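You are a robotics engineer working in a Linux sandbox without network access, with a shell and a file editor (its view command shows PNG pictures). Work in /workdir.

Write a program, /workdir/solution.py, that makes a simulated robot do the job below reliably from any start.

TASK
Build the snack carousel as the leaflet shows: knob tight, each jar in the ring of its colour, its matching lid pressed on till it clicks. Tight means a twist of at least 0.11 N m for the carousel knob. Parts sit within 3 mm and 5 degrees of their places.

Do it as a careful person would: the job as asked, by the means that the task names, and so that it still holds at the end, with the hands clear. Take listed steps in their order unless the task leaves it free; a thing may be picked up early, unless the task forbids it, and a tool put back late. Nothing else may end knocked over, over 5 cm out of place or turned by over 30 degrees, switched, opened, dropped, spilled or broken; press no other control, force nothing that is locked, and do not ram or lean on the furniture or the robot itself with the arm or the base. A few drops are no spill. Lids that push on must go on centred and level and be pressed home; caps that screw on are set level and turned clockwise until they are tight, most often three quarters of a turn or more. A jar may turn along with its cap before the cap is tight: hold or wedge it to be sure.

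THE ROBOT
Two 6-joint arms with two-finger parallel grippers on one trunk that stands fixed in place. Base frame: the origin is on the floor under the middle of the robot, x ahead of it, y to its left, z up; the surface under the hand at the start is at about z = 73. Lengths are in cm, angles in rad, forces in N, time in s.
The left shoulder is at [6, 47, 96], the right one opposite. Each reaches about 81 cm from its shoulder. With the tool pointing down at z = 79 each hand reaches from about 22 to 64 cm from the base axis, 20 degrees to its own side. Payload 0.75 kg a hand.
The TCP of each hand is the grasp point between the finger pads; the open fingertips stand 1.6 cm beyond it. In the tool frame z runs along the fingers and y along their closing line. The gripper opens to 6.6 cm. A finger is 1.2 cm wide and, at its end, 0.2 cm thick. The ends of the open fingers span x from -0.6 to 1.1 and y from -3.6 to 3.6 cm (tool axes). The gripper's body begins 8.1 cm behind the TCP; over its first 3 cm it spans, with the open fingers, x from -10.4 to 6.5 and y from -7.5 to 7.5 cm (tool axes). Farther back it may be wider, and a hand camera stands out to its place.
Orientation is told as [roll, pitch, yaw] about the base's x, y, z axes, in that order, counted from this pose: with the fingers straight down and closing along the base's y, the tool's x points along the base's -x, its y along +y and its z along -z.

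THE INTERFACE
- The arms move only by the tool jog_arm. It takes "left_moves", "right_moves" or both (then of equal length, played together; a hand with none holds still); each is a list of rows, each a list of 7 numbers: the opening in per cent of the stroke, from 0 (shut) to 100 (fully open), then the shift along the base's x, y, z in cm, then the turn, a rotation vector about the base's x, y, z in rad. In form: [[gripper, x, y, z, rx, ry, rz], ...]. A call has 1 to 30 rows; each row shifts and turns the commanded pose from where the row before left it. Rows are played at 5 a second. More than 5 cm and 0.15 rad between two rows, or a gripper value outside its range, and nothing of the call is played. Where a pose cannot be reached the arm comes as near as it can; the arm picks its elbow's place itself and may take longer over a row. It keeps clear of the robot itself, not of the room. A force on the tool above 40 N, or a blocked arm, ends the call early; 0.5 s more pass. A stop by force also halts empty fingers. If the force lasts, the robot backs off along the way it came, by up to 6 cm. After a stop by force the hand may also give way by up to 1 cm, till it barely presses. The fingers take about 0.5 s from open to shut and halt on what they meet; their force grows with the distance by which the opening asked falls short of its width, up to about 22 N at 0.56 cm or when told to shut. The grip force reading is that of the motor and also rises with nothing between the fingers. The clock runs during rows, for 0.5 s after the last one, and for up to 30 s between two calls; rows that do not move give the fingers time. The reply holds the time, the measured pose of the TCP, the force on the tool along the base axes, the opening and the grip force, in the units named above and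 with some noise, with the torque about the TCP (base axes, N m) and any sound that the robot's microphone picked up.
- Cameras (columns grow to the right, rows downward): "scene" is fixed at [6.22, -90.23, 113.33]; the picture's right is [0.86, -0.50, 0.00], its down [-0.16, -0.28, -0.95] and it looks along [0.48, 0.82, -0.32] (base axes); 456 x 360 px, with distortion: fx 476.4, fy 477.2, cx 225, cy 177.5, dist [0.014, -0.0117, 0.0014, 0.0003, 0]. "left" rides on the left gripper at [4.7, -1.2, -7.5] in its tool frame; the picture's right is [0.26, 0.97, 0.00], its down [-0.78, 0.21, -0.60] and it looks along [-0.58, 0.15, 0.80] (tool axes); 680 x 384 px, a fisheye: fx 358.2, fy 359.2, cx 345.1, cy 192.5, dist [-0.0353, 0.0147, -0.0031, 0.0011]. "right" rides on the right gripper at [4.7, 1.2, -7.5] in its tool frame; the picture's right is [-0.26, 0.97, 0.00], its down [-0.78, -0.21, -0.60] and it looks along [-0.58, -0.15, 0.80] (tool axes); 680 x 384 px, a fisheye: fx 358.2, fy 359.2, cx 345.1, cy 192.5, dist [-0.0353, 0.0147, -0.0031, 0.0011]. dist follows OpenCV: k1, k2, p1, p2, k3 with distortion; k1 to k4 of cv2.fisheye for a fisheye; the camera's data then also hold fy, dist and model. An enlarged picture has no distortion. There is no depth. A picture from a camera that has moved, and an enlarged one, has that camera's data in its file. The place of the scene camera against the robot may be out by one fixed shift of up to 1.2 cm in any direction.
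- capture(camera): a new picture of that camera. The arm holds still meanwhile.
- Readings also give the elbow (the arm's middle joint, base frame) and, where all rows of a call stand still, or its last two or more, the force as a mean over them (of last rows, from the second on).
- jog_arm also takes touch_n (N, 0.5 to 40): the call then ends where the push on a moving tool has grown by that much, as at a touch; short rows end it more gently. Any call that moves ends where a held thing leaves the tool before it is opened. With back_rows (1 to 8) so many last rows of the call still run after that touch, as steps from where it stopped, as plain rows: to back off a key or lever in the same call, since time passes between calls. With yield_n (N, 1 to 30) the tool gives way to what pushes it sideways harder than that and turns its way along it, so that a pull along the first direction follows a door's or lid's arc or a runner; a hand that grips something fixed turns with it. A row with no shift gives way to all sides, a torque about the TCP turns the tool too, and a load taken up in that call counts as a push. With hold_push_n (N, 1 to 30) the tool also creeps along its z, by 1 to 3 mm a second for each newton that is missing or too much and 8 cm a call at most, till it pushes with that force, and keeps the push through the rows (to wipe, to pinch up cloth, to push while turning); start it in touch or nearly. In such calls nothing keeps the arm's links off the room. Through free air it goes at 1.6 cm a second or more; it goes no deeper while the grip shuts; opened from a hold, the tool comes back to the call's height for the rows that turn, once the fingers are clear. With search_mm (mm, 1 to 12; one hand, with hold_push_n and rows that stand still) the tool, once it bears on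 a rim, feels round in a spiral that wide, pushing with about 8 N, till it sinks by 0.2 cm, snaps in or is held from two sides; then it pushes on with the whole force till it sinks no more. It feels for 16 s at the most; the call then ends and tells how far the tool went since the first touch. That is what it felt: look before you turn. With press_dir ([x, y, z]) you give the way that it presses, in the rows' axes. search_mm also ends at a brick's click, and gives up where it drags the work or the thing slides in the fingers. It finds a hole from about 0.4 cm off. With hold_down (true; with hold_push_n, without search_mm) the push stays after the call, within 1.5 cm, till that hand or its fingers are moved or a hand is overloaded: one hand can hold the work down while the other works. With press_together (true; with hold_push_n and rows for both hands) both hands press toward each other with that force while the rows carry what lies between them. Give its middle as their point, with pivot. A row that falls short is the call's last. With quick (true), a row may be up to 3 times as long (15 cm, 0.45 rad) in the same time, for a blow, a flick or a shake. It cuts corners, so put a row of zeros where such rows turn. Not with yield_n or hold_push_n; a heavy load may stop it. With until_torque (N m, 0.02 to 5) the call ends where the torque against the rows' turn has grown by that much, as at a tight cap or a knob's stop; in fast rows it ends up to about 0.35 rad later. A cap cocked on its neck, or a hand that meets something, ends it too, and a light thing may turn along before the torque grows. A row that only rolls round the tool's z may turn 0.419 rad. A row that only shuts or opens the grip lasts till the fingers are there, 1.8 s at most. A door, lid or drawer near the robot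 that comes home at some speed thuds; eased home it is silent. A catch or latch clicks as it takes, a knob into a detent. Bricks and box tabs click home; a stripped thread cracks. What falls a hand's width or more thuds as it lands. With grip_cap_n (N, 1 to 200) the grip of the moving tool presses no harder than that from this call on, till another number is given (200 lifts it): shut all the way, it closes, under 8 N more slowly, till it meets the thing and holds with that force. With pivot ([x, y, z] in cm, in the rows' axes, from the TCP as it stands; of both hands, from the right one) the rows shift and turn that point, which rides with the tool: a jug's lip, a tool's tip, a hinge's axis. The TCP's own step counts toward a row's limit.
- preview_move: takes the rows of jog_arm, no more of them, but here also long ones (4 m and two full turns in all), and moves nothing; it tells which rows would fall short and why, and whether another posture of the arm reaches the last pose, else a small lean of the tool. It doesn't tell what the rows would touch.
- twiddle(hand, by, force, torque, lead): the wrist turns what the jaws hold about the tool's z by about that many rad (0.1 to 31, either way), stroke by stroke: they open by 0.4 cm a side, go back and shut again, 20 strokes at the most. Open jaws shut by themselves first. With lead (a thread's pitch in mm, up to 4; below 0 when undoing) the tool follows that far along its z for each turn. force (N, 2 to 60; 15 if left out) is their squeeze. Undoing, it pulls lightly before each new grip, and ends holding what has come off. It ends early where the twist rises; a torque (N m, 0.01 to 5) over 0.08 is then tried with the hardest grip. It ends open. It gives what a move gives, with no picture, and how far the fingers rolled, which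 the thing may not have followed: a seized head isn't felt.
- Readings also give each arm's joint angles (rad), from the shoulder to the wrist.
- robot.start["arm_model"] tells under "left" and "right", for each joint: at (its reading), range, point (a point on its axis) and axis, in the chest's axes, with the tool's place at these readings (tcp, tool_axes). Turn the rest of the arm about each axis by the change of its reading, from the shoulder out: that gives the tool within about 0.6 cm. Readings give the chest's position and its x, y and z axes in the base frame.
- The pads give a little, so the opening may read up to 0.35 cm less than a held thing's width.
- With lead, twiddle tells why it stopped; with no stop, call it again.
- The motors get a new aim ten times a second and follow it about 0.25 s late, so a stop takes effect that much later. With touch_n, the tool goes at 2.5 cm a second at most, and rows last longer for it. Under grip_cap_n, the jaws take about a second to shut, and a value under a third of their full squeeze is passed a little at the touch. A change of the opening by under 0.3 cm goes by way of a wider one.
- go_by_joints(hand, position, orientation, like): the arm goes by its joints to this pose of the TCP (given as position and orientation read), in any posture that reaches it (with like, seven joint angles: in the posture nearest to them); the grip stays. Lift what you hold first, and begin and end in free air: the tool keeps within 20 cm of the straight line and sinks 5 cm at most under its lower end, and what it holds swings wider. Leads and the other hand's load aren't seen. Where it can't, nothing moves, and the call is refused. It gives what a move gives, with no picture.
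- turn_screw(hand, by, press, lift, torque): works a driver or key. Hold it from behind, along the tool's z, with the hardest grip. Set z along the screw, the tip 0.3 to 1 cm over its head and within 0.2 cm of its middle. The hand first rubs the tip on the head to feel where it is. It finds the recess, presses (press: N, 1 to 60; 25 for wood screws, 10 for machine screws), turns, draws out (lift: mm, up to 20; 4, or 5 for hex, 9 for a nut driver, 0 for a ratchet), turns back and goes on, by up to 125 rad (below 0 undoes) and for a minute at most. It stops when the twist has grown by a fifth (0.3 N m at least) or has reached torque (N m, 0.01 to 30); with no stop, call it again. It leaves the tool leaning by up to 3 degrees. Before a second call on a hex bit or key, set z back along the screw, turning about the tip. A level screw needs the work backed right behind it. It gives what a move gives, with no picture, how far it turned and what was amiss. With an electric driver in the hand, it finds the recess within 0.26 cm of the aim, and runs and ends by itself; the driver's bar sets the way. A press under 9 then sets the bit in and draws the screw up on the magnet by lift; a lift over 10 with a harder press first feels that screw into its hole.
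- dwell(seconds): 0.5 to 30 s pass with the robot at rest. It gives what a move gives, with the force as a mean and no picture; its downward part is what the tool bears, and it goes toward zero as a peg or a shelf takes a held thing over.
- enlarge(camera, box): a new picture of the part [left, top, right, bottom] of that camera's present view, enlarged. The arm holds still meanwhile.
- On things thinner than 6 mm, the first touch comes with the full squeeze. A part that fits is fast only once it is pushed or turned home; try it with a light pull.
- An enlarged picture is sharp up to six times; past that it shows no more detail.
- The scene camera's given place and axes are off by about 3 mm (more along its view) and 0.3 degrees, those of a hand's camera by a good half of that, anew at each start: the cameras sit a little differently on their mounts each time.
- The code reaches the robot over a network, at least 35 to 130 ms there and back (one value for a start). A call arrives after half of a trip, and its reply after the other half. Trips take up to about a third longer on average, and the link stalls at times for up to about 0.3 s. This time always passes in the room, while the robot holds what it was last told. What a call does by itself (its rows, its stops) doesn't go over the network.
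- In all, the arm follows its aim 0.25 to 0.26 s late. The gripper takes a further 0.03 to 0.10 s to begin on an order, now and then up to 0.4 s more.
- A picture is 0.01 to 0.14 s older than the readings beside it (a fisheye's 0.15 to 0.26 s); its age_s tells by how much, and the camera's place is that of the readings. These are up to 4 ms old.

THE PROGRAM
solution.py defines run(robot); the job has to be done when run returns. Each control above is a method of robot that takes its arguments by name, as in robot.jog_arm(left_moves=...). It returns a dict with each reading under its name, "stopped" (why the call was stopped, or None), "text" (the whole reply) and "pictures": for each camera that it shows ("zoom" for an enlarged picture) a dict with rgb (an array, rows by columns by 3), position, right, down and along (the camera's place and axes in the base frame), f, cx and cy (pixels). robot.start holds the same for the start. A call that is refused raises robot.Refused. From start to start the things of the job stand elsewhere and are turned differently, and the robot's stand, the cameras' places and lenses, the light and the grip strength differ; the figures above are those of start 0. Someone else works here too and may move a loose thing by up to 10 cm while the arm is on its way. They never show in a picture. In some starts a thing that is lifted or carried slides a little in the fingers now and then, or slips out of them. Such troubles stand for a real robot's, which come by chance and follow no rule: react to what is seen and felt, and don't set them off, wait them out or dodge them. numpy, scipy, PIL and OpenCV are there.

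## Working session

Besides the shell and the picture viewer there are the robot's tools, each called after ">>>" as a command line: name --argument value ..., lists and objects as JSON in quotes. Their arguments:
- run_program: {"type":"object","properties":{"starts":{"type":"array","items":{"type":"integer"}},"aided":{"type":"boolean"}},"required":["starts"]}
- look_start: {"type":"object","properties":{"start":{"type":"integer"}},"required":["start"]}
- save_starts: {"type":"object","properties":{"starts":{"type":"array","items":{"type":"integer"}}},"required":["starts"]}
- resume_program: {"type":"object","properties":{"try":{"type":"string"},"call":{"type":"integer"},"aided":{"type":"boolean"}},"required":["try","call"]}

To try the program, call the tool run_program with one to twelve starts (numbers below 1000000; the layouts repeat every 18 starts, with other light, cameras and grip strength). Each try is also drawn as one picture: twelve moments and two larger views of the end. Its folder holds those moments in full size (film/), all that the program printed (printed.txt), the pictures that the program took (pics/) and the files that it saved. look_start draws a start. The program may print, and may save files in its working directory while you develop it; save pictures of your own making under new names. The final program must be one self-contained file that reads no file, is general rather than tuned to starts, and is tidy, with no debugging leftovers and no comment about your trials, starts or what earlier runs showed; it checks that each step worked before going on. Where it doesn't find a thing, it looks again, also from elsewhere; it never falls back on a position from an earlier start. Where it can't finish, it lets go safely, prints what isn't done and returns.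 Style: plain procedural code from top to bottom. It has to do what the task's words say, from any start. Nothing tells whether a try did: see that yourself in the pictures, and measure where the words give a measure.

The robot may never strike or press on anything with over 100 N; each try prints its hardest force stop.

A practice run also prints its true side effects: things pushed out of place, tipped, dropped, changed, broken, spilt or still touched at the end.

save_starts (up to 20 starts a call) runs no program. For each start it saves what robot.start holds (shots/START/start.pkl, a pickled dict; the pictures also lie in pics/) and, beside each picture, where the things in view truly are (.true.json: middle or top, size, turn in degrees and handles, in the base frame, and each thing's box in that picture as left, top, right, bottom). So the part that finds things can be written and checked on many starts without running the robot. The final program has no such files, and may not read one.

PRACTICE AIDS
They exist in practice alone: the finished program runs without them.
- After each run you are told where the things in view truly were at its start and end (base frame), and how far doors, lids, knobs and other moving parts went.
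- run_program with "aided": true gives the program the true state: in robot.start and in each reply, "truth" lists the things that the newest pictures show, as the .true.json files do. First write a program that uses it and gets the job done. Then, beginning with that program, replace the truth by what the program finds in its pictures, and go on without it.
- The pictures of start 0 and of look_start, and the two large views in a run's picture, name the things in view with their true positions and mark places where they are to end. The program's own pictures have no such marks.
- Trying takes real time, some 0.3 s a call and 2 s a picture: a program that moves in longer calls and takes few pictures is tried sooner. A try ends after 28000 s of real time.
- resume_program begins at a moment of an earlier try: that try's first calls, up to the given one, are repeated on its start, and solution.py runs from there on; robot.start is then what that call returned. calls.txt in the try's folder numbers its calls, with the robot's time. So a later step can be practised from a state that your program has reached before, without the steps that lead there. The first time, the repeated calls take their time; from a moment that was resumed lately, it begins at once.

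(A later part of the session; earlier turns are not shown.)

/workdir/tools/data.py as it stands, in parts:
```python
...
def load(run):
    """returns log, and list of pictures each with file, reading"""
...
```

```bash
cd /workdir && cat src/04_vision.py
```

```text
# ---------------------------------------------------------------- pictures
# Points, rays and poses are in the camera's frame here.

def new_picture(job, arm, shot):
    rgb = shot["rgb"].astype(np.float32) / 255
    if arm.balance is None:
        hue, saturation, value = cv2.split(cv2.cvtColor(rgb, cv2.COLOR_RGB2HSV))
        wood = (hue > 18) & (hue < 58) & (saturation > 0.28) & (saturation < 0.6) & (value > 0.45)
        if wood.mean() > 0.05:
            arm.balance = WOOD_RGB / np.median(rgb[wood], 0)
    balanced = cv2.GaussianBlur(rgb, (0, 0), 0.6) * np.float32(1 if arm.balance is None else arm.balance)
    hue, saturation, value = cv2.split(cv2.cvtColor(balanced, cv2.COLOR_RGB2HSV))
    channels = (np.where(hue > 340, hue - 360, hue), saturation, value)
    paints = [np.prod([np.clip(np.minimum((channel - a) / (b - a), (d - channel) / (d - c)), 0, 1)
                       for channel, (a, b, c, d) in zip(channels, limits)], 0)
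              for limits in [*PAINTS.values(), YELLOW_IN_GLARE]]
    paints[1] = np.maximum(paints[1], paints.pop())
    picture = Record(arm=arm, focal=np.array([shot["f"], shot["fy"]]), centre=np.array([shot["cx"], shot["cy"]]),
                     lens=np.r_[np.array(shot["dist"])[::-1], 1], size=np.array(value.shape[::-1]), value=value,
                     smooth=cv2.GaussianBlur(np.sqrt(rgb), (0, 0), 0.7), paints=np.array(paints))
    rays = rays_through(picture, grid(*[np.arange(1.5, length, 4) for length in picture.size]))
    covered = behind_fingers(job, arm, 100 * rays).reshape(picture.size // 4).T
    picture.open = ~np.kron(covered, np.ones((4, 4), bool))
    picture.open[:3] = picture.open[-3:] = picture.open[:, :3] = picture.open[:, -3:] = False
    return picture


def project(picture, points):
    out = np.hypot(points[..., 0], points[..., 1]) + 1e-9
    angle = np.arctan2(out, points[..., 2])
    scale = angle * np.polyval(picture.lens, angle * angle) / out
    return points[..., :2] * scale[..., None] * picture.focal + picture.centre


def rays_through(picture, pixels):
    flat = (pixels - picture.centre) / picture.focal
    angle = bent = norm(flat, axis=-1, keepdims=True)
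    for _ in range(4):
        angle = bent / np.polyval(picture.lens, angle * angle)
    return np.concatenate([unit(flat) * np.sin(angle), np.cos(angle)], -1)


def cells_of(picture, points):
    pixels = np.clip(project(picture, points) + 0.5, 0, picture.size - 1).astype(int)
    return pixels[..., 1], pixels[..., 0]


def behind_fingers(job, arm, points, margin=0.1):
    """Whether a finger, taken as a wedge with five faces, hides each point."""
    mount = mount_of(arm, job.state)
    x, y, z = np.vstack([mount[:3, 3], carry(mount, points)]).T
    back = FINGERTIP - z
    covered = np.zeros(len(points), bool)
    for side in (-1, 1):
        out = side * y - arm.opening / 2
        beyond = np.array([-back, .104 * back - out, out - .51 - .4 * back,
                           -.13 - .37 * back - x, x - .76 - .23 * back]) - margin
        eye, change = beyond[:, :1], beyond[:, 1:] - beyond[:, :1] + 1e-12
        enter = np.where(change < 0, -eye / change, 0).max(0)
        leave = np.where(change > 0, -eye / change, 1).min(0)
        covered |= np.maximum(enter, 0) < np.minimum(leave, 1)
    return covered


def cast(thing, pose, rays, grow=0.0):
    """How far each ray goes till it meets each drum of the thing; inf where it misses."""
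    eye, rays = inv(pose)[:3, 3], rays @ pose[:3, :3] + 1e-9
    x, y, outer, inner, low, high = thing.drums.T[..., None]
    flat = rays[:, 0] ** 2 + rays[:, 1] ** 2
    middle = ((x - eye[0]) * rays[:, 0] + (y - eye[1]) * rays[:, 1]) / flat
    miss = (x - eye[0]) ** 2 + (y - eye[1]) ** 2 - middle ** 2 * flat
    through, hollow = (np.sqrt(np.maximum(radius ** 2 - miss, 0) / flat)
                       for radius in (outer + grow, np.maximum(inner - grow, 0) * (inner > 0)))
    ends = (low - grow - eye[2]) / rays[:, 2], (high + grow - eye[2]) / rays[:, 2]
    enter = np.maximum(np.minimum(*ends), middle - through)
    enter = np.where(np.abs(enter - middle) < hollow, middle + hollow, enter)
    return np.where((0 < enter) & (enter < np.minimum(np.maximum(*ends), middle + through)), enter, np.inf)


def seen_pose(picture, thing, state):
    return inv(camera_of(picture.arm, state)) @ pose_of(thing, state)


def others_in(job, picture, thing):
    to_camera = inv(camera_of(picture.arm, job.state))
    return [(other, to_camera @ where(job, other)) for other in job.things.values()
            if other.known and not other.misses and other is not thing and other.kind != "board"]


def behind(others, points, grow=0.1):
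    covered = np.zeros(len(points), bool)
    for other, pose in others:
        covered |= cast(other, pose, unit(points), grow).min(0) < norm(points, axis=1)
    return covered


def size_of(thing):
    """Radius and height."""
    return (BOARD[0], 0) if thing.kind == "board" else (thing.drums[:, 2].max(), thing.drums[:, 5].max())


def marks_of(thing, pose):
    """Points on and round the thing, and a paint for each: it has it (1), lacks it (-1) or is a snack (0)."""
    numbers = list(PAINTS)
    if thing.kind == "board":
        points = grid(np.arange(-21, 22, 2.8), np.arange(-42, 43, 2.8), [0])
        roles = np.where((np.abs(points) < BOARD).all(1), 1, -1)
        return carry(pose, points), np.full(len(points), numbers.index("wood")), roles
    radius, height = size_of(thing)
    height = 2 if thing.kind == "base" else height
    middle = pose[:3, 3] + pose[:3, 2] * height / 2
    count = 56 if thing.kind == "turntable" else 24
    angles = np.linspace(-1.25, 1.25, count) * np.arcsin(min(np.hypot(radius, height / 2) / norm(middle), 0.85))
    across = unit(np.cross(middle, [0.1, 1, 0]))
    rays = turn(grid(angles, angles) @ [across, np.cross(unit(middle), across)]) @ unit(middle)
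    depths = cast(thing, pose, rays)
    hit = np.isfinite(depths.min(0))
    paint = np.array([numbers.index(name) + 1 if name else 0 for name in thing.paints])[depths.argmin(0)] * hit
    nearby = cv2.dilate(paint.reshape(count, count).astype(np.uint8), np.ones((5, 5))).ravel()
    roles = np.where(paint > 0, 1, np.where((nearby > 0) & (hit == (thing.kind == "turntable")), -1, 0))
    keep = (roles != 0) | (hit & (thing.kind == "jar"))
    points = rays * np.where(hit, depths.min(0), norm(middle))[:, None]
    return points[keep], np.where(paint > 0, paint, nearby)[keep] - 1, roles[keep]


def match_paint(picture, others, thing, pose, spread, rounds=4):
    """Tries poses round this one. Gives the best, how well its paints agree and how much of it shows."""
    points, paint, roles = marks_of(thing, pose)
    if not (roles > 0).any():
        return Record(score=0, shown=0)
    unhidden = ~behind(others, points * np.where(roles < 0, 1.3, 1)[:, None], 0)
    firmness = inv(spread + 1e-9 * np.eye(6))
    draw = np.random.default_rng(0)
    best = np.zeros(6)
    for _ in range(rounds):
        steps = np.vstack([np.zeros(6), best, draw.multivariate_normal(best, spread, 130, check_valid="ignore")])
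        rows, columns = cells_of(picture, carry(nudge(pose, steps) @ inv(pose), points))
        shown, painted = picture.open[rows, columns] & unhidden, picture.paints[paint, rows, columns]
        on, off = shown & (roles > 0), shown & (roles < 0)
        scores = (painted * on).sum(1) / (on.sum(1) + 0.05 * (roles > 0).sum() + 1)
        scores -= (painted * off).sum(1) / (off.sum(1) + 1)
        order = np.argsort(0.003 * (steps @ firmness * steps).sum(1) - scores)
        best, spread = steps[order[0]], 0.8 * np.cov(steps[order[:14]].T) + 0.08 * spread
    top = order[0]
    shades = picture.value[rows[top], columns[top]][shown[top] & (roles == (thing.kind != "jar"))]
    dim, bright = np.percentile(np.r_[shades, 1], [30, 85])
    return Record(pose=nudge(pose, best), score=scores[top], gain=scores[top] - scores[0], evenness=dim / bright,
                  shown=on[[0, top]].sum(1).min() / (roles > 0).sum(), whole=shown[top].mean())


def segments(ends, gap):
    """Points and directions along straight edges."""
    points = [np.linspace(a, b, int(norm(b - a) / gap) + 3)[1:-1] for a, b in ends]
    directions = [np.tile(unit(b - a), (len(run), 1)) for run, (a, b) in zip(points, ends)]
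    return np.vstack(points), np.vstack(directions)


def outline(picture, thing, pose):
    """Points and directions along the edges of the thing that face the camera, in its own frame."""
    eye = inv(pose)[:3, 3]
    if thing.kind == "board":
        corners = np.array([[1, 1, 0], [-1, 1, 0], [-1, -1, 0], [1, -1, 0], [1, 1, 0]]) * BOARD
        return segments([(a, b) for a, b in zip(corners, corners[1:]) if (a + b) @ (eye - a) < 0], 0.8)
    if thing.kind == "arm":
        corners = np.array([[-2.05, .55, -3.6], [-.133, .01, 1.6], [.8, .58, 1.4], [1.79, 2.32, -3.2]])
        corners = (corners + thing.opening / 2 * LEFT) * [[[1, 1, 1]], [[1, -1, 1]]]
        return segments(corners.reshape(4, 2, 3), 0.2)
    points, directions = [np.zeros((0, 3))], [np.zeros((0, 3))]
    for (x, y, outer, inner, low, high), edges in zip(thing.drums, thing.edges):
        near = heading(eye - [x, y, 0])
        half = np.arccos(min(1, outer / np.hypot(eye[0] - x, eye[1] - y)))
        gap = max(4 * norm(eye - [x, y, high]) / picture.focal[0], outer / 14)
        for key, radius, height, first, last in (
                ("t", outer, high, -np.pi, np.pi), ("b", outer, low, -half, half),
                ("h", inner, high, -1.2, 1.2 if "f" in edges else 5), ("f", inner, low, 2, 2 * np.pi - 2)):
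            if key in edges:
                a = near + np.arange(first + gap / radius / 2, last, gap / radius)
                points.append(np.c_[x + radius * np.cos(a), y + radius * np.sin(a), height + 0 * a])
                directions.append(np.c_[-np.sin(a), np.cos(a), 0 * a])
        for a in (near - half, near + half) if "s" in edges and half > 0 else ():
            heights = np.arange(low + gap / 2, high, 1.4 * gap)
            points.append(grid([x + outer * np.cos(a)], [y + outer * np.sin(a)], heights))
            directions.append(np.tile(UP, (len(heights), 1)))
    points, directions = np.vstack(points), np.vstack(directions)
    shown = ~behind([(thing, pose)], carry(pose, points), -0.02)
    return points[shown], directions[shown]


def find_edges(picture, points, directions, reach):
    """Looks across the outline at each point: the edge's offset in pixels, its strength, pixels per cm."""
    pixels = project(picture, points)
    along = unit(project(picture, points + 0.01 * directions) - pixels)
    across = along[:, ::-1] * [-1, 1]
    steps = np.arange(-np.ceil(reach) - 1.5, np.ceil(reach) + 1.6, 0.5)
    profile = 0
    for shift in (-1.3, 0, 1.3):
        spots = np.float32((pixels + shift * along)[:, None] + steps[:, None] * across[:, None])
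        profile += cv2.remap(picture.smooth, spots, None, cv2.INTER_LINEAR, borderMode=cv2.BORDER_REPLICATE) / 3
    slope = norm(profile[:, 2:] - profile[:, :-2], axis=2)
    trio = np.array([slope[:, :-2], slope[:, 1:-1], slope[:, 2:]])
    peaks = trio[1] * ((trio[1] >= trio[0]) & (trio[1] > trio[2]))
    best = np.argmax(np.sqrt(peaks) * np.exp(-1.2 * (steps[2:-2] / reach) ** 2), 1)
    before, peak, after = trio[:, np.arange(len(best)), best]
    offsets = steps[2:-2][best] + np.clip((before - after) / np.minimum(before - 2 * peak + after, -1e-9), -1, 1) / 4
    rates = np.transpose([((project(picture, points + 0.01 * axis) - pixels) * across).sum(1) for axis in np.eye(3)])
    return offsets, np.clip((peaks[np.arange(len(best)), best] - 0.012) / 0.035, 0, 1), 100 * rates


def fit_outline(job, picture, others, thing, pose, expected, spread, reach):
    """Draws the thing's outline from this pose onto the picture's edges, held by what is expected."""
    firmness = inv(spread + 1e-9 * np.eye(6))
    blur = np.hypot(0.6, 0.03 * picture.focal[0] / max(norm(pose[:3, 3]), 8))
    for width in np.r_[np.geomspace(max(reach, 3 * blur), 3 * blur, 4), 3 * blur]:
        points, directions = outline(picture, thing, pose)
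        points, directions = carry(pose, points), directions @ pose[:3, :3].T
        pixels = project(picture, points)
        shown = ((pixels > 4) & (pixels < picture.size - 5)).all(1)
        if thing.kind != "arm":
            shown &= ~behind(others, points) & ~behind_fingers(job, picture.arm, points)
        if shown.sum() < 14:
            return None
        offsets, strength, rates = find_edges(picture, points[shown], directions[shown], width)
        slope = np.c_[rates, np.cross(points[shown] - pose[:3, 3], rates)]
        step = np.zeros(6)
        for _ in range(5):
            agreement = strength / (1 + ((offsets - slope @ step) / (0.45 * width)) ** 2) ** 2
            weighted = slope.T * agreement * min(1, 25 / shown.sum()) / blur ** 2
            step = np.linalg.solve(weighted @ slope + firmness,
                                   weighted @ offsets + firmness @ step_between(pose, expected))
        pose = nudge(pose, step)
    values, vectors = np.linalg.eigh(weighted @ slope + 1e-6 * np.eye(6))
    scale = (vectors * np.sqrt(values)).T
    rest = vectors.T @ weighted @ (offsets - slope @ step) / np.sqrt(values)
    off = scale @ step_between(pose, expected) - rest
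    return Record(pose=pose, scale=scale, rest=rest, score=agreement.mean(), shown=shown.mean(),
                  surprise=off @ inv(scale @ spread @ scale.T + np.eye(6)) @ off)


def expect(job, picture, thing):
    """Where the camera should see the thing, and the covariance of that."""
    pose = seen_pose(picture, thing, job.state)
    slope = linearise(lambda state: step_between(pose, seen_pose(picture, thing, state)), job.state)[1]
    return pose, slope @ job.spread @ slope.T


def take_in(job, picture, thing, fit):
    believe(job, lambda state: step_between(fit.pose, seen_pose(picture, thing, state)) @ fit.scale.T - fit.rest, 1)


def turned_spread(axes, doubt):
    both = np.kron(np.eye(2), axes)
    return both * np.square(doubt) @ both.T
```

```bash
cd /workdir && cat src/04b_finding.py; cat tools/build.py tools/dev.py tools/show.py tools/ed.py tools/data.py dev/collect.py
```

```text
# ---------------------------------------------------------- finding things

def beyond_board(job, place):
    """How far outside the board's edge a place lies, and the way outward."""
    board = where(job, job.things["board"])
    local = (inv(board) @ np.r_[place, 1])[:2]
    beyond = np.abs(local) - BOARD[:2]
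    outward = np.sign(local) * (np.maximum(beyond, 0) + 1e-3 * (beyond == beyond.max()))
    return box_distance(beyond), board[:3, :2] @ unit(outward)


def stances(job, thing, place):
    """The poses in which the thing can stand near this place, each with its doubt."""
    beyond, outward = beyond_board(job, place)
    radius = thing.drums[0, 2]
    found = []
    if beyond < 1.5:
        found.append((make_pose([*place[:2], TABLE_HEIGHT + BOARD[2]]), doubt_of(1.5, 0.01, 0.06, 0.1)))
    if beyond > radius - 1.5:
        found.append((make_pose([*place[:2], TABLE_HEIGHT]), doubt_of(1.5, 0.01, 0.06, 0.1)))
    if -2 < beyond < radius + 1.5 and radius > 2:
        slant = BOARD[2] / (radius + np.clip(beyond, 0, radius))
        pose = make_pose([*place[:2], TABLE_HEIGHT + radius * slant], turn(slant * np.cross(UP, outward)))
        found.append((pose, doubt_of(1.5, 0.06, 0.2, 0.1)))
    return found


def lying_stances(job, thing, place):
    radius, height = size_of(thing)
    floor = TABLE_HEIGHT + BOARD[2] * (beyond_board(job, place)[0] < 0)
    on_side = make_pose(axes=turn(np.pi / 2 * LEFT)) @ raised(-height / 2)
    return [(make_pose([*place[:2], floor + radius]) @ spun(angle) @ on_side, doubt_of(1.5, 0.05, 0.2, 0.4))
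            for angle in np.arange(6) * np.pi / 3]


def patches(job, picture, paint, height, least_area):
    """Where, at this height over the table, patches of a paint lie that no known thing explains."""
    mask = (picture.paints[list(PAINTS).index(paint)] > 0.5) & picture.open
    mask = cv2.morphologyEx(mask.astype(np.uint8), cv2.MORPH_CLOSE, np.ones((5, 5)))
    _, _, stats, middles = cv2.connectedComponentsWithStats(mask)
    camera = camera_of(picture.arm, job.state)
    rays = rays_through(picture, middles[1:])
    distances = (camera[2, 3] - TABLE_HEIGHT - 0.6 - height) / np.maximum(-rays @ camera[2, :3], 0.01)
    places = carry(camera, rays * distances[:, None])
    areas = stats[1:, cv2.CC_STAT_AREA] * (distances / picture.focal[0]) ** 2
    keep = (areas > least_area) & (np.abs(places[:, :2] - [52, 0]) < [32.5, 61]).all(1)
    keep &= ~behind([pair for pair in others_in(job, picture, None) if size_of(pair[0])[0] < 5], 200 * rays, 0)
    return places[keep][np.argsort(-areas[keep])[:4]]


def guesses(job, picture, thing, lying):
    """Poses in the room, with their doubts, where the thing might be."""
    if thing.kind == "turntable":
        rings = [(np.r_[spot, 0], place) for spot, colour in zip(RING_PLACES, COLOURS)
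                 for place in patches(job, picture, colour, 1, 1)]
        found = []
        for i, (spot, place) in enumerate(rings):
            for other_spot, other_place in rings[:i]:
                if abs(norm(place - other_place) / (norm(spot - other_spot) + 1e-6) - 1) < 0.2:
                    yaw = spun(heading(place - other_place) - heading(spot - other_spot))
                    middle = (place + other_place - yaw[:3, :3] @ (spot + other_spot)) / 2
                    votes = sum(max(2.5 - norm(middle + yaw[:3, :3] @ s - p), 0) for s, p in rings)
                    found += [(votes, pose @ yaw, doubt) for pose, doubt in stances(job, thing, middle)]
        return [guess[1:] for guess in sorted(found, key=lambda guess: -guess[0])[:2]]
    height = {"jar": 3, "column": 3, "knob": 2}.get(thing.kind, 1)
    places = patches(job, picture, thing.paints[0], height, 40 if thing.kind == "base" else 2)
    return [guess for place in places for guess in (lying_stances if lying else stances)(job, thing, place)]


def middle_of(thing, pose):
    return pose[:3, 3] + pose[:3, 2] * size_of(thing)[1] / 2


def worth_of(thing, match, fit):
    """How surely this is the thing: its paints and edges agree, a lid is plain and snacks are lumpy."""
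    limits = {"lid": ([0.62, 0.8], [0.5, 1]), "jar": ([0.72, 0.88], [1, 0.2])}.get(thing.kind, ([0], [1]))
    return match.score * fit.score * np.interp(match.evenness, *limits)


def try_guess(job, picture, thing, pose, doubt):
    """Fits the thing near a guessed pose. Gives the fit with its worth, or None."""
    camera = camera_of(picture.arm, job.state)
    others, expected = others_in(job, picture, thing), inv(camera) @ pose
    spread = turned_spread(camera[:3, :3].T, np.maximum(doubt, doubt_of(0.25, 0.015)))
    match = match_paint(picture, others, thing, expected, spread)
    if match.score < 0.3 or match.whole < (0.75 if size_of(thing)[0] < 5 else 0.45):
        return None
    fit = fit_outline(job, picture, others, thing, match.pose, expected, spread, 4)
    if fit:
        fit.thing, fit.guess, fit.doubt, fit.match = thing, pose, doubt, match
        fit.place, fit.worth = middle_of(thing, camera @ fit.pose), worth_of(thing, match, fit)
    return fit


def is_taken(job, thing, place):
    """Whether another thing is known to stand at this place."""
    return any(norm((middle_of(other, where(job, other)) - place)[:2]) < size_of(other)[0] + size_of(thing)[0] - 1
               for other in job.things.values() if other.known and not other.misses and other is not thing
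               and other.kind != "board" and not (other.carrier and other.carrier.kind == "arm"))


def search(job, picture, things, lying=False):
    """Looks for these things all over the picture. Takes in those that show more plainly than before."""
    fits = [try_guess(job, picture, thing, *guess) for thing in things
            for guess in guesses(job, picture, thing, lying)]
    found = []
    for fit in sorted(filter(None, fits), key=lambda fit: -fit.worth):
        thing = fit.thing
        least = max(LEAST_WORTH[thing.kind], thing.worth + 0.04 if thing.known and not thing.misses else 0)
        if fit.worth - 0.1 * lying > least and thing.name not in found and not is_taken(job, thing, fit.place):
            pose = make_pose((fit.place - middle_of(thing, fit.guess)) * [1, 1, 0]) @ fit.guess
            near_edge = -2 < beyond_board(job, pose[:3, 3])[0] < thing.drums[0, 2] + 1
            put(job, thing, None, pose, fit.doubt + near_edge * doubt_of(0, 0.06 * (thing.drums[0, 2] > 2), 0.4))
            take_in(job, picture, thing, fit)
            thing.worth = fit.worth - 0.1 * lying
            found.append(thing.name)
    return found


def track(job, picture, thing):
    """Finds a known thing near where it should be. Tells whether it did; None if it is not in view."""
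    expected, spread = expect(job, picture, thing)
    is_board = thing.kind == "board"
    if not is_board and np.trace(spread[:3, :3]) > 4:
        return None
    if size_of(thing)[0] < 5 and expected[2, 3] < 0.2 * norm(expected[:3, 3]):
        return None
    others = others_in(job, picture, thing)
    match = match_paint(picture, others, thing, expected, 2 * spread + np.diag(doubt_of(0.4, 0, 0.1) ** 2),
                        8 if is_board else 3)
    if match.shown < (0.05 if is_board and np.trace(spread[:3, :3]) < 0.5 else 0.25):
        return None
    if match.score < 0.2:
        return False if match.shown > 0.55 else None
    start = match.pose if match.gain > 0.08 else expected
    fit = fit_outline(job, picture, others, thing, start, expected, spread, 12 if is_board else 5)
    if fit and (fit.surprise > 25 or fit.score < 0.3) and not is_board:
        slack = doubt_of(0.5, 0.05)
        fit = fit_outline(job, picture, others, thing, match.pose, expected, spread + np.diag(slack ** 2), 5)
        if not fit or match.shown < 0.55 or worth_of(thing, match, fit) < LEAST_WORTH[thing.kind]:
            return None
        loosen(job, thing.slot, slack)
        thing.resting = False
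    elif not fit or fit.score < 0.3 or fit.surprise > 40:
        return None
    take_in(job, picture, thing, fit)
    if match.whole > 0.75:
        thing.worth = max(thing.worth, worth_of(thing, match, fit))
    return True


def note_rest(job, thing):
    """A thing that stands clear of the board's edge is level, on the board or on the table."""
    pose = where(job, thing)
    beyond = beyond_board(job, pose[:3, 3])[0]
    if tilt_of(pose) < 0.12 and not -1.2 < beyond < thing.drums[0, 2] + 0.5:
        floor = TABLE_HEIGHT + BOARD[2] * (beyond < 0)
        if abs(pose[2, 3] - floor) < 0.6:
            believe(job, lambda state: pose_of(thing, state)[..., [0, 1, 2], [2, 2, 3]] - [0, 0, floor],
                    [0.002, 0.002, 0.03])
            thing.resting = True


def study(job, arm, shot, wanted=()):
    """Takes in a picture, and looks in it for those of the wanted things that are not where they were."""
    joints = joints_for(arm, reported_camera(shot) @ inv(arm.camera))
    if np.abs(joints - arm.joints).max() < 0.02:
        arm.joints = joints
    forget(job, arm.slot[PLAY], ARM_DOUBT[PLAY])
    loosen(job, arm.slot, ARM_DRIFT)
    picture = new_picture(job, arm, shot)
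    if arm.opening > STROKE - 0.05:
        expected, spread = expect(job, picture, arm)
        fit = fit_outline(job, picture, [], arm, expected, expected, spread, 100 * np.sqrt(spread[0, 0]))
        if fit and fit.score > 0.6:
            take_in(job, picture, arm, fit)
    seen = []
    for thing in job.things.values():
        found = track(job, picture, thing) if thing.known else None
        if found is not None:
            thing.misses = 0 if found else thing.misses + 1
            seen += [thing.name] * found
    for kinds, lying in ((["base", "turntable"], False), (["lid", "jar"], False),
                         (["bearing", "column", "knob"], False), (["jar", "column", "knob"], True)):
        if np.trace(expect(job, picture, job.things["board"])[1][:3, :3]) < 1.5:
            things = [thing for thing in wanted if thing.kind in kinds
                      and (thing.misses or not thing.known or (thing.worth < 0.55 and not lying))]
            seen += search(job, picture, things, lying)
    for thing in map(job.things.get, seen):
        thing.sightings += 1
        if thing.carrier is None and not thing.resting:
            note_rest(job, thing)
    return seen


def look(job, arm, wanted=()):
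    """Takes a picture with this hand's camera. Gives the names of the things seen."""
    return study(job, arm, job.robot.capture(camera=arm.name)["pictures"][arm.name], wanted)


"""build.py [extra files...]: src/0*.py (+ dev extras) -> solution.py ; also tmp/lib.py"""
import sys,glob
src=''.join(open(f).read() for f in sorted(glob.glob('/workdir/src/0*.py'))).rstrip()+'\n'
open('/workdir/tmp/lib.py','w').write(src)
if sys.argv[1:]!=['lib']:
    open('/workdir/solution.py','w').write(src+''.join('\n\n'+open(f).read() for f in sys.argv[1:]))
import pickle, time, atexit, numpy as np
class Rec:
    """records all calls of a run"""
    def __init__(self, robot):
        self.r=robot; self.start=robot.start; self.Refused=robot.Refused
        self.log=[('start',{},self.strip(robot.start))]
    def strip(self,r):
        r=dict(r); r['pictures']={k:{a:b for a,b in p.items() if a!='rgb'} for k,p in r.get('pictures',{}).items()}
        return r
    def __getattr__(self,n):
        f=getattr(self.r,n)
        def g(**k):
            r=f(**k); self.log.append((n,k,self.strip(r)))
            for p in r.get('pictures',{}).values(): p['call']=len(self.log)-1
            return r
        return g
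    def dump(self): pickle.dump(self.log,open('log.pkl','wb'))
import sys; sys.path[:0]=['/workdir/tools','/workdir/tmp']
import numpy as np,cv2,pickle,time
import lib; from lib import *
from data import load,rgb,truth
from mont import mont
np.set_printoptions(precision=2,suppress=True,linewidth=220)
def short(n): return n.replace('carousel ','').replace(' snack','').replace('jar lid','lid').replace(' ring','')
def true_things(s): return {short(n):t for n,t in truth(s).items()}
def middle(job,t):
    T=where(job,t);h={'knob':3.3,'lid':2.7,'base':14.2,'board':-.9,'bearing':.9,'turntable':3.9}.get(t.kind) or size_of(t)[1];return T[:3,3]+T[:3,2]*h/2
def overlay(job,arm,shot,seen=(),sc=1):
    pic=new_picture(job,arm,shot);im=shot['rgb'][:,:,::-1].copy();e=cv2.morphologyEx(pic.open.astype(np.uint8),cv2.MORPH_GRADIENT,np.ones((2,2)))>0;im[e]=im[e]//2+[64,64,0]
    im=cv2.resize(im,None,fx=sc,fy=sc,interpolation=cv2.INTER_CUBIC)
    for t in job.things.values():
        if not t.known: continue
        T=seen_pose(pic,t,job.state);X=carry(T,outline(pic,t,T)[0]);X=X[(X[:,2]>0)&~behind(others_in(job,pic,t),X,0)&~behind_fingers(job,arm,X,0)]
        for u in project(pic,X): cv2.circle(im,tuple(np.clip(np.round((u+.5)*sc-.5),-9,9999).astype(int)),0 if sc<1.6 else 1,(255,0,255) if t.name in seen else (0,0,255) if t.misses else (255,255,0),-1)
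    return im
def errors(job,TT):
    N=[n for n,t in job.things.items() if t.known and n in TT and t.carrier is None];A=np.array([middle(job,job.things[n]) for n in N]);B=np.array([TT[n]['centre'] for n in N]);w=np.ones(len(N))
    for i in range(8):
        a=np.average(A,0,w);b=np.average(B,0,w);z=((B-b)[:,:2]@[1,1j]*np.conj((A-a)[:,:2]@[1,1j])*w).sum();E=(A-a)@spun(np.angle(z))[:3,:3].T+[b[0],b[1],a[2]]-B;w=1/(.04+(E**2).sum(1))
    return dict(zip(N,E))
import re
def sub(f,a,b):
    p='/workdir/'+f;s=open(p).read();assert s.count(a)==1,(f,s.count(a),a[:60]);open(p,'w').write(s.replace(a,b))
def func(f,name,new):
    """replace a top-level function"""
    p='/workdir/'+f;s=open(p).read();m=re.search(r'^def %s\(.*?(?=^def |^# ---|\Z)'%name,s,re.S|re.M);assert m,name
    open(p,'w').write(s[:m.start()]+(new.strip('\n')+'\n\n\n' if new else '')+s[m.end():])
import pickle,glob,json,os,cv2,numpy as np
def truth(s):
    T={}
    for c in ('scene','left','right'):
        for t in json.load(open(f'/workdir/shots/{s%18}/pics/000_{c}.true.json'))['things']: T[t['name']]=t
    return T
def load(run):
    """returns log, and list of pictures each with file, reading"""
    log=pickle.load(open(run+'/log.pkl','rb'))
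    files=sorted((f for f in glob.glob(run+'/pics/*.png') if not os.path.basename(f).startswith('000_')),key=lambda f:int(os.path.basename(f).split('_')[0]))
    pics=[];last=log[0][2]
    for i,(n,k,r) in enumerate(log):
        if 'left_position' in r: last=r
        if i==0: continue
        for c,p in r['pictures'].items():
            p=dict(p); p.update(file=files[len(pics)],reading=last,hand=k.get('camera'),call=i,truth=r.get('truth')); pics.append(p)
    return log,pics
def rgb(p): return cv2.imread(p['file'])[:,:,::-1].copy()
import sys; sys.path.insert(0,'/workdir/tools')
from dev import Rec
np.set_printoptions(precision=2,suppress=True,linewidth=200)
S=[(25,-44,102,5,-5),(43,-46,100,20,15),(45,-28,100,0,0),(42,-14,101,-10,20),(27,-9,102,25,-8),(24,-25,103,5,-8)]
def run(robot):
    robot=Rec(robot);job=new_job(robot);L,R=job.arms['left'],job.arms['right']
    P=lambda arm,x,y,z,a,l:leaning([x,y*arm.sign,z],a*DEGREE*arm.sign,l*DEGREE)
    go=lambda arm,T:follow(job,arm,np.linspace(arm.aim,readings_for(job,arm,T),20)[1:])
    go(L,P(L,*S[0]));E=[]
    for arm in(R,L):
        for s in S:
            go(arm,P(arm,*s));E.append(norm(step_between(where(job,arm),P(arm,*s))[:3]));robot.capture(camera=arm.name)
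        if arm is R: go(R,P(R,*S[0]))
    print(np.array(E),robot.log[-2][2]['time_s'])
    robot.dump()
```

View /workdir/start0/pics/000_scene.png

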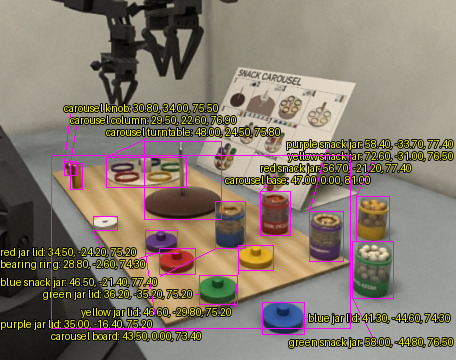

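```bash
cd /workdir && head -c 1500 runs/010_start19/calls.txt; ls runs/010_start19 runs/010_start19/film; python3 - <<'E'
import json
d=json.load(open('/workdir/shots/3/pics/000_scene.true.json'))
print({k:v for k,v in d.items() if k!='things'})
for t in d['things'][:18]: print(t)
E
```

```text
1 3.4 s jog_arm
2 7.0 s jog_arm
3 7.1 s capture
4 9.5 s jog_arm
5 9.7 s capture
6 12.1 s jog_arm
7 12.2 s capture
8 14.4 s jog_arm
9 14.5 s capture
10 17.4 s jog_arm
11 17.6 s capture
12 20.0 s jog_arm
13 20.1 s capture
14 22.7 s jog_arm
15 23.9 s jog_arm
16 24.0 s capture
17 26.4 s jog_arm
18 26.5 s capture
19 28.9 s jog_arm
20 29.2 s capture
21 31.4 s jog_arm
22 31.5 s capture
23 34.3 s jog_arm
24 34.5 s capture
25 36.9 s jog_arm
26 37.0 s capture
runs/010_start19:
calls.txt
film
film.png
log.pkl
pics
printed.txt
solution.py

runs/010_start19/film:
00_0s.png
01_7s.png
02_7s.png
03_12s.png
04_17s.png
05_17s.png
06_23s.png
07_23s.png
08_29s.png
09_34s.png
10_34s.png
11_37s.png
{'time_s': 0.0}
{'name': 'carousel base', 'centre': [52.0, 0.0, 81.0], 'size': [17.0, 17.0, 14.2], 'yaw': -90.0, 'tilt': 0, 'foot_top_z': [73.9, 88.1], 'box': [207, 140, 264, 199]}
{'name': 'bearing ring', 'centre': [32.6, 12.7, 74.3], 'size': [4.8, 4.8, 0.9], 'yaw': 49.0, 'tilt': 0, 'foot_top_z': [73.9, 74.8], 'box': [159, 166, 175, 175]}
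{'name': 'carousel turntable', 'centre': [53.8, 24.4, 75.8], 'size': [20.8, 20.8, 3.9], 'yaw': 174.0, 'tilt': 0, 'foot_top_z': [73.9, 77.8], 'box': [194, 138, 253, 164]}
{'name': 'carousel column', 'centre': [29.0, 21.4, 76.0], 'size': [2.4, 2.3, 6.0], 'yaw': 113.0, 'tilt': 0, 'foot_top_z': [73.0, 78.9], 'box': [149, 146, 158, 165]}
{'name': 'red snack jar', 'centre': [53.0, -32.1, 77.4], 'size': [5.4, 5.4, 7.0], 'yaw': 156.0, 'tilt': 0, 'foot_top_z': [73.9, 80.9], 'box': [262, 220, 289, 259]}
{'name': 'yellow snack jar', 'centre': [76.2, -33.3, 76.5], 'size': [5.4, 5.4, 7.0], 'yaw': 154.0, 'tilt': 0, 'foot_top_z': [73.0, 80.0], 'box': [357, 213, 387, 251]}
{'name': 'green snack jar', 'centre': [31.7, -11.7, 77.4], 'size': [5.4, 5.4, 7.0], 'yaw': 141.0, 'tilt': 0, 'foot_top_z': [73.9, 80.9], 'box': [159, 186, 181, 219]}
{'name': 'blue snack jar', 'centre': [39.7, -44.3, 76.5], 'size': [5.4, 5.4, 7.0], 'yaw': 167.0, 'tilt': 0, 'foot_top_z': [73.0, 80.0], 'box': [215, 269, 245, 317]}
{'name': 'purple snack jar', 'centre': [62.3, -43.0, 75.7], 'size': [5.4, 5.4, 7.0], 'yaw': 177.0, 'tilt': 90, 'foot_top_z': [72.0, 79.3], 'box': [318, 251, 357, 294]}
{'name': 'carousel knob', 'centre': [34.9, 24.4, 75.5], 'size': [3.4, 3.4, 3.3], 'yaw': -164.0, 'tilt': 0, 'foot_top_z': [73.9, 77.2], 'box': [165, 147, 175, 158]}
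{'name': 'red jar lid', 'centre': [35.3, -2.4, 75.2], 'size': [5.8, 5.8, 2.7], 'yaw': 23.0, 'tilt': 0, 'foot_top_z': [73.9, 76.6], 'box': [173, 185, 191, 199]}
{'name': 'yellow jar lid', 'centre': [41.8, -24.9, 75.2], 'size': [5.8, 5.8, 2.7], 'yaw': -90.0, 'tilt': 0, 'foot_top_z': [73.9, 76.6], 'box': [207, 227, 232, 247]}
{'name': 'green jar lid', 'centre': [61.4, -28.6, 75.2], 'size': [5.8, 5.8, 2.7], 'yaw': 78.0, 'tilt': 0, 'foot_top_z': [73.9, 76.6], 'box': [291, 226, 316, 245]}
{'name': 'blue jar lid', 'centre': [31.7, -26.7, 75.2], 'size': [5.8, 5.8, 2.7], 'yaw': -51.0, 'tilt': 0, 'foot_top_z': [73.9, 76.6], 'box': [164, 238, 190, 258]}
{'name': 'purple jar lid', 'centre': [50.3, -21.6, 75.2], 'size': [5.8, 5.8, 2.7], 'yaw': 127.0, 'tilt': 0, 'foot_top_z': [73.9, 76.6], 'box': [238, 216, 262, 234]}
{'name': 'carousel board', 'centre': [48.5, 0.0, 73.4], 'size': [76.0, 34.0, 0.9], 'yaw': -90.0, 'tilt': 0, 'foot_top_z': [73.0, 73.9], 'box': [158, 135, 331, 289]}
```

```bash
cd /workdir && cat tools/survey_test.py; python3 - <<'E'
import pickle
l=pickle.load(open('/workdir/runs/010_start19/log.pkl','rb'))
print(l[1][2]['text'])
print(list(l[1][2]))
E
```

```text
from show import *
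import glob
verbose='-v' in sys.argv;C=[]
for run in [a for a in sys.argv[1:] if a[0]!='-']:
    s=int(run.split('start')[1]);log,pics=load(run);TT=true_things(s);job=new_job(Record(start=log[0][2]));ims=[];t0=time.time()
    tg=try_guess
    def spy(job,picture,thing,pose,doubt):
        f=tg(job,picture,thing,pose,doubt)
        if f:
            T=camera_of(picture.arm,job.state)@f.pose;c=T[:3,3]+T[:3,2]*size_of(thing)[1]/2;b=where(job,job.things['board']);c=(inv(b)@np.r_[c,1])[:2]+TT['board']['centre'][:2]
            near=min(TT,key=lambda n:norm(c-TT[n]['centre'][:2]) if n!='board' else 99);d=norm(c-TT[near]['centre'][:2])
            C.append(dict(s=s,i=i,name=thing.name,kind=thing.kind,near=near if d<5 else '-',good=near==thing.name and d<2 and (tilt_of(T)>1)==(TT[near]['tilt']>50),m=f.match.score,e=f.score,even=f.match.evenness,shown=f.match.shown,lying=tilt_of(T)>1,dist=norm(f.pose[:3,3]),worth=f.worth))
        return f
    lib.try_guess=spy
    for i in ([5,4,3,2,1,0,11,10,8,6] if '010_' in run else list(range(0,26,4))+list(range(43,69,4))):
        p=dict(pics[i],rgb=rgb(pics[i]));arm=job.arms[p['hand']];take_readings(job,p['reading'])
        seen=study(job,arm,p,job.things.values());ims.append(overlay(job,arm,p,seen))
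    E=errors(job,TT)
    print(run,'%.0fs'%(time.time()-t0),'unknown',[n for n,t in job.things.items() if not t.known],'median err',np.median(np.abs(list(E.values())),0))
    for n,e in E.items():
        t=job.things[n];tl=tilt_of(where(job,t))/DEGREE
        if verbose or norm(e)>.25 or abs(tl-TT[n]['tilt'])>2.5 or t.misses: print('   ',n,e,'tilt %.0f/%d'%(tl,TT[n]['tilt']),t.sightings,t.misses)
    if verbose:
        for a in job.arms.values(): print(job.state[a.slot[:6]]/DEGREE,job.state[a.slot[6:12]],np.sqrt(np.diag(job.spread))[a.slot[:6]]/DEGREE,np.sqrt(np.diag(job.spread))[a.slot[6:12]])
    mont(ims,f'tmp/s{s}.png',3,.92)
pickle.dump(C,open(f'tmp/cand{s}.pkl','wb'))
time_s: 3.4
left_position: [24.78, 43.85, 102.73]
left_orientation: [-0.019, 0.073, -0.082]
left_ft_force: [4.3, -2.6, 2.0]
left_moment: [0.1, 0.07, 0.08]
left_opening: 6.6
left_gripper_force: 0.0
left_joint angles: [0.143, -0.508, 0.0, 2.161, 0.023, 1.562, 0.059]
left_elbow: [-3.31, 48.29, 125.1]
right_position: [33.44, -11.48, 99.72]
right_orientation: [-0.016, 0.012, 0.003]
right_ft_force: [1.1, 1.8, 1.1]
right_moment: [-0.05, 0.04, -0.04]
right_opening: 6.6
right_gripper_force: 0.0
right_joint angles: [0.913, 0.332, 0.0, 1.33, 0.0, 1.501, 0.909]
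right_elbow: [15.39, -34.78, 122.38]
left joints allow a turn about the tool's z of: [2.967, -2.967]
chest position: [-0.01, 0.01, 96.01]
chest axes: [[1.0, 0.0, 0.0], [0.0, 1.0, 0.0], [0.0, 0.0, 1.0]]
['stopped', 'text', 'time_s', 'left_position', 'left_orientation', 'left_ft_force', 'left_moment', 'left_opening', 'left_gripper_force', 'left_joint angles', 'left_elbow', 'right_position', 'right_orientation', 'right_ft_force', 'right_moment', 'right_opening', 'right_gripper_force', 'right_joint angles', 'right_elbow', "left joints allow a turn about the tool's z of", 'chest position', 'chest axes', 'pictures']
```

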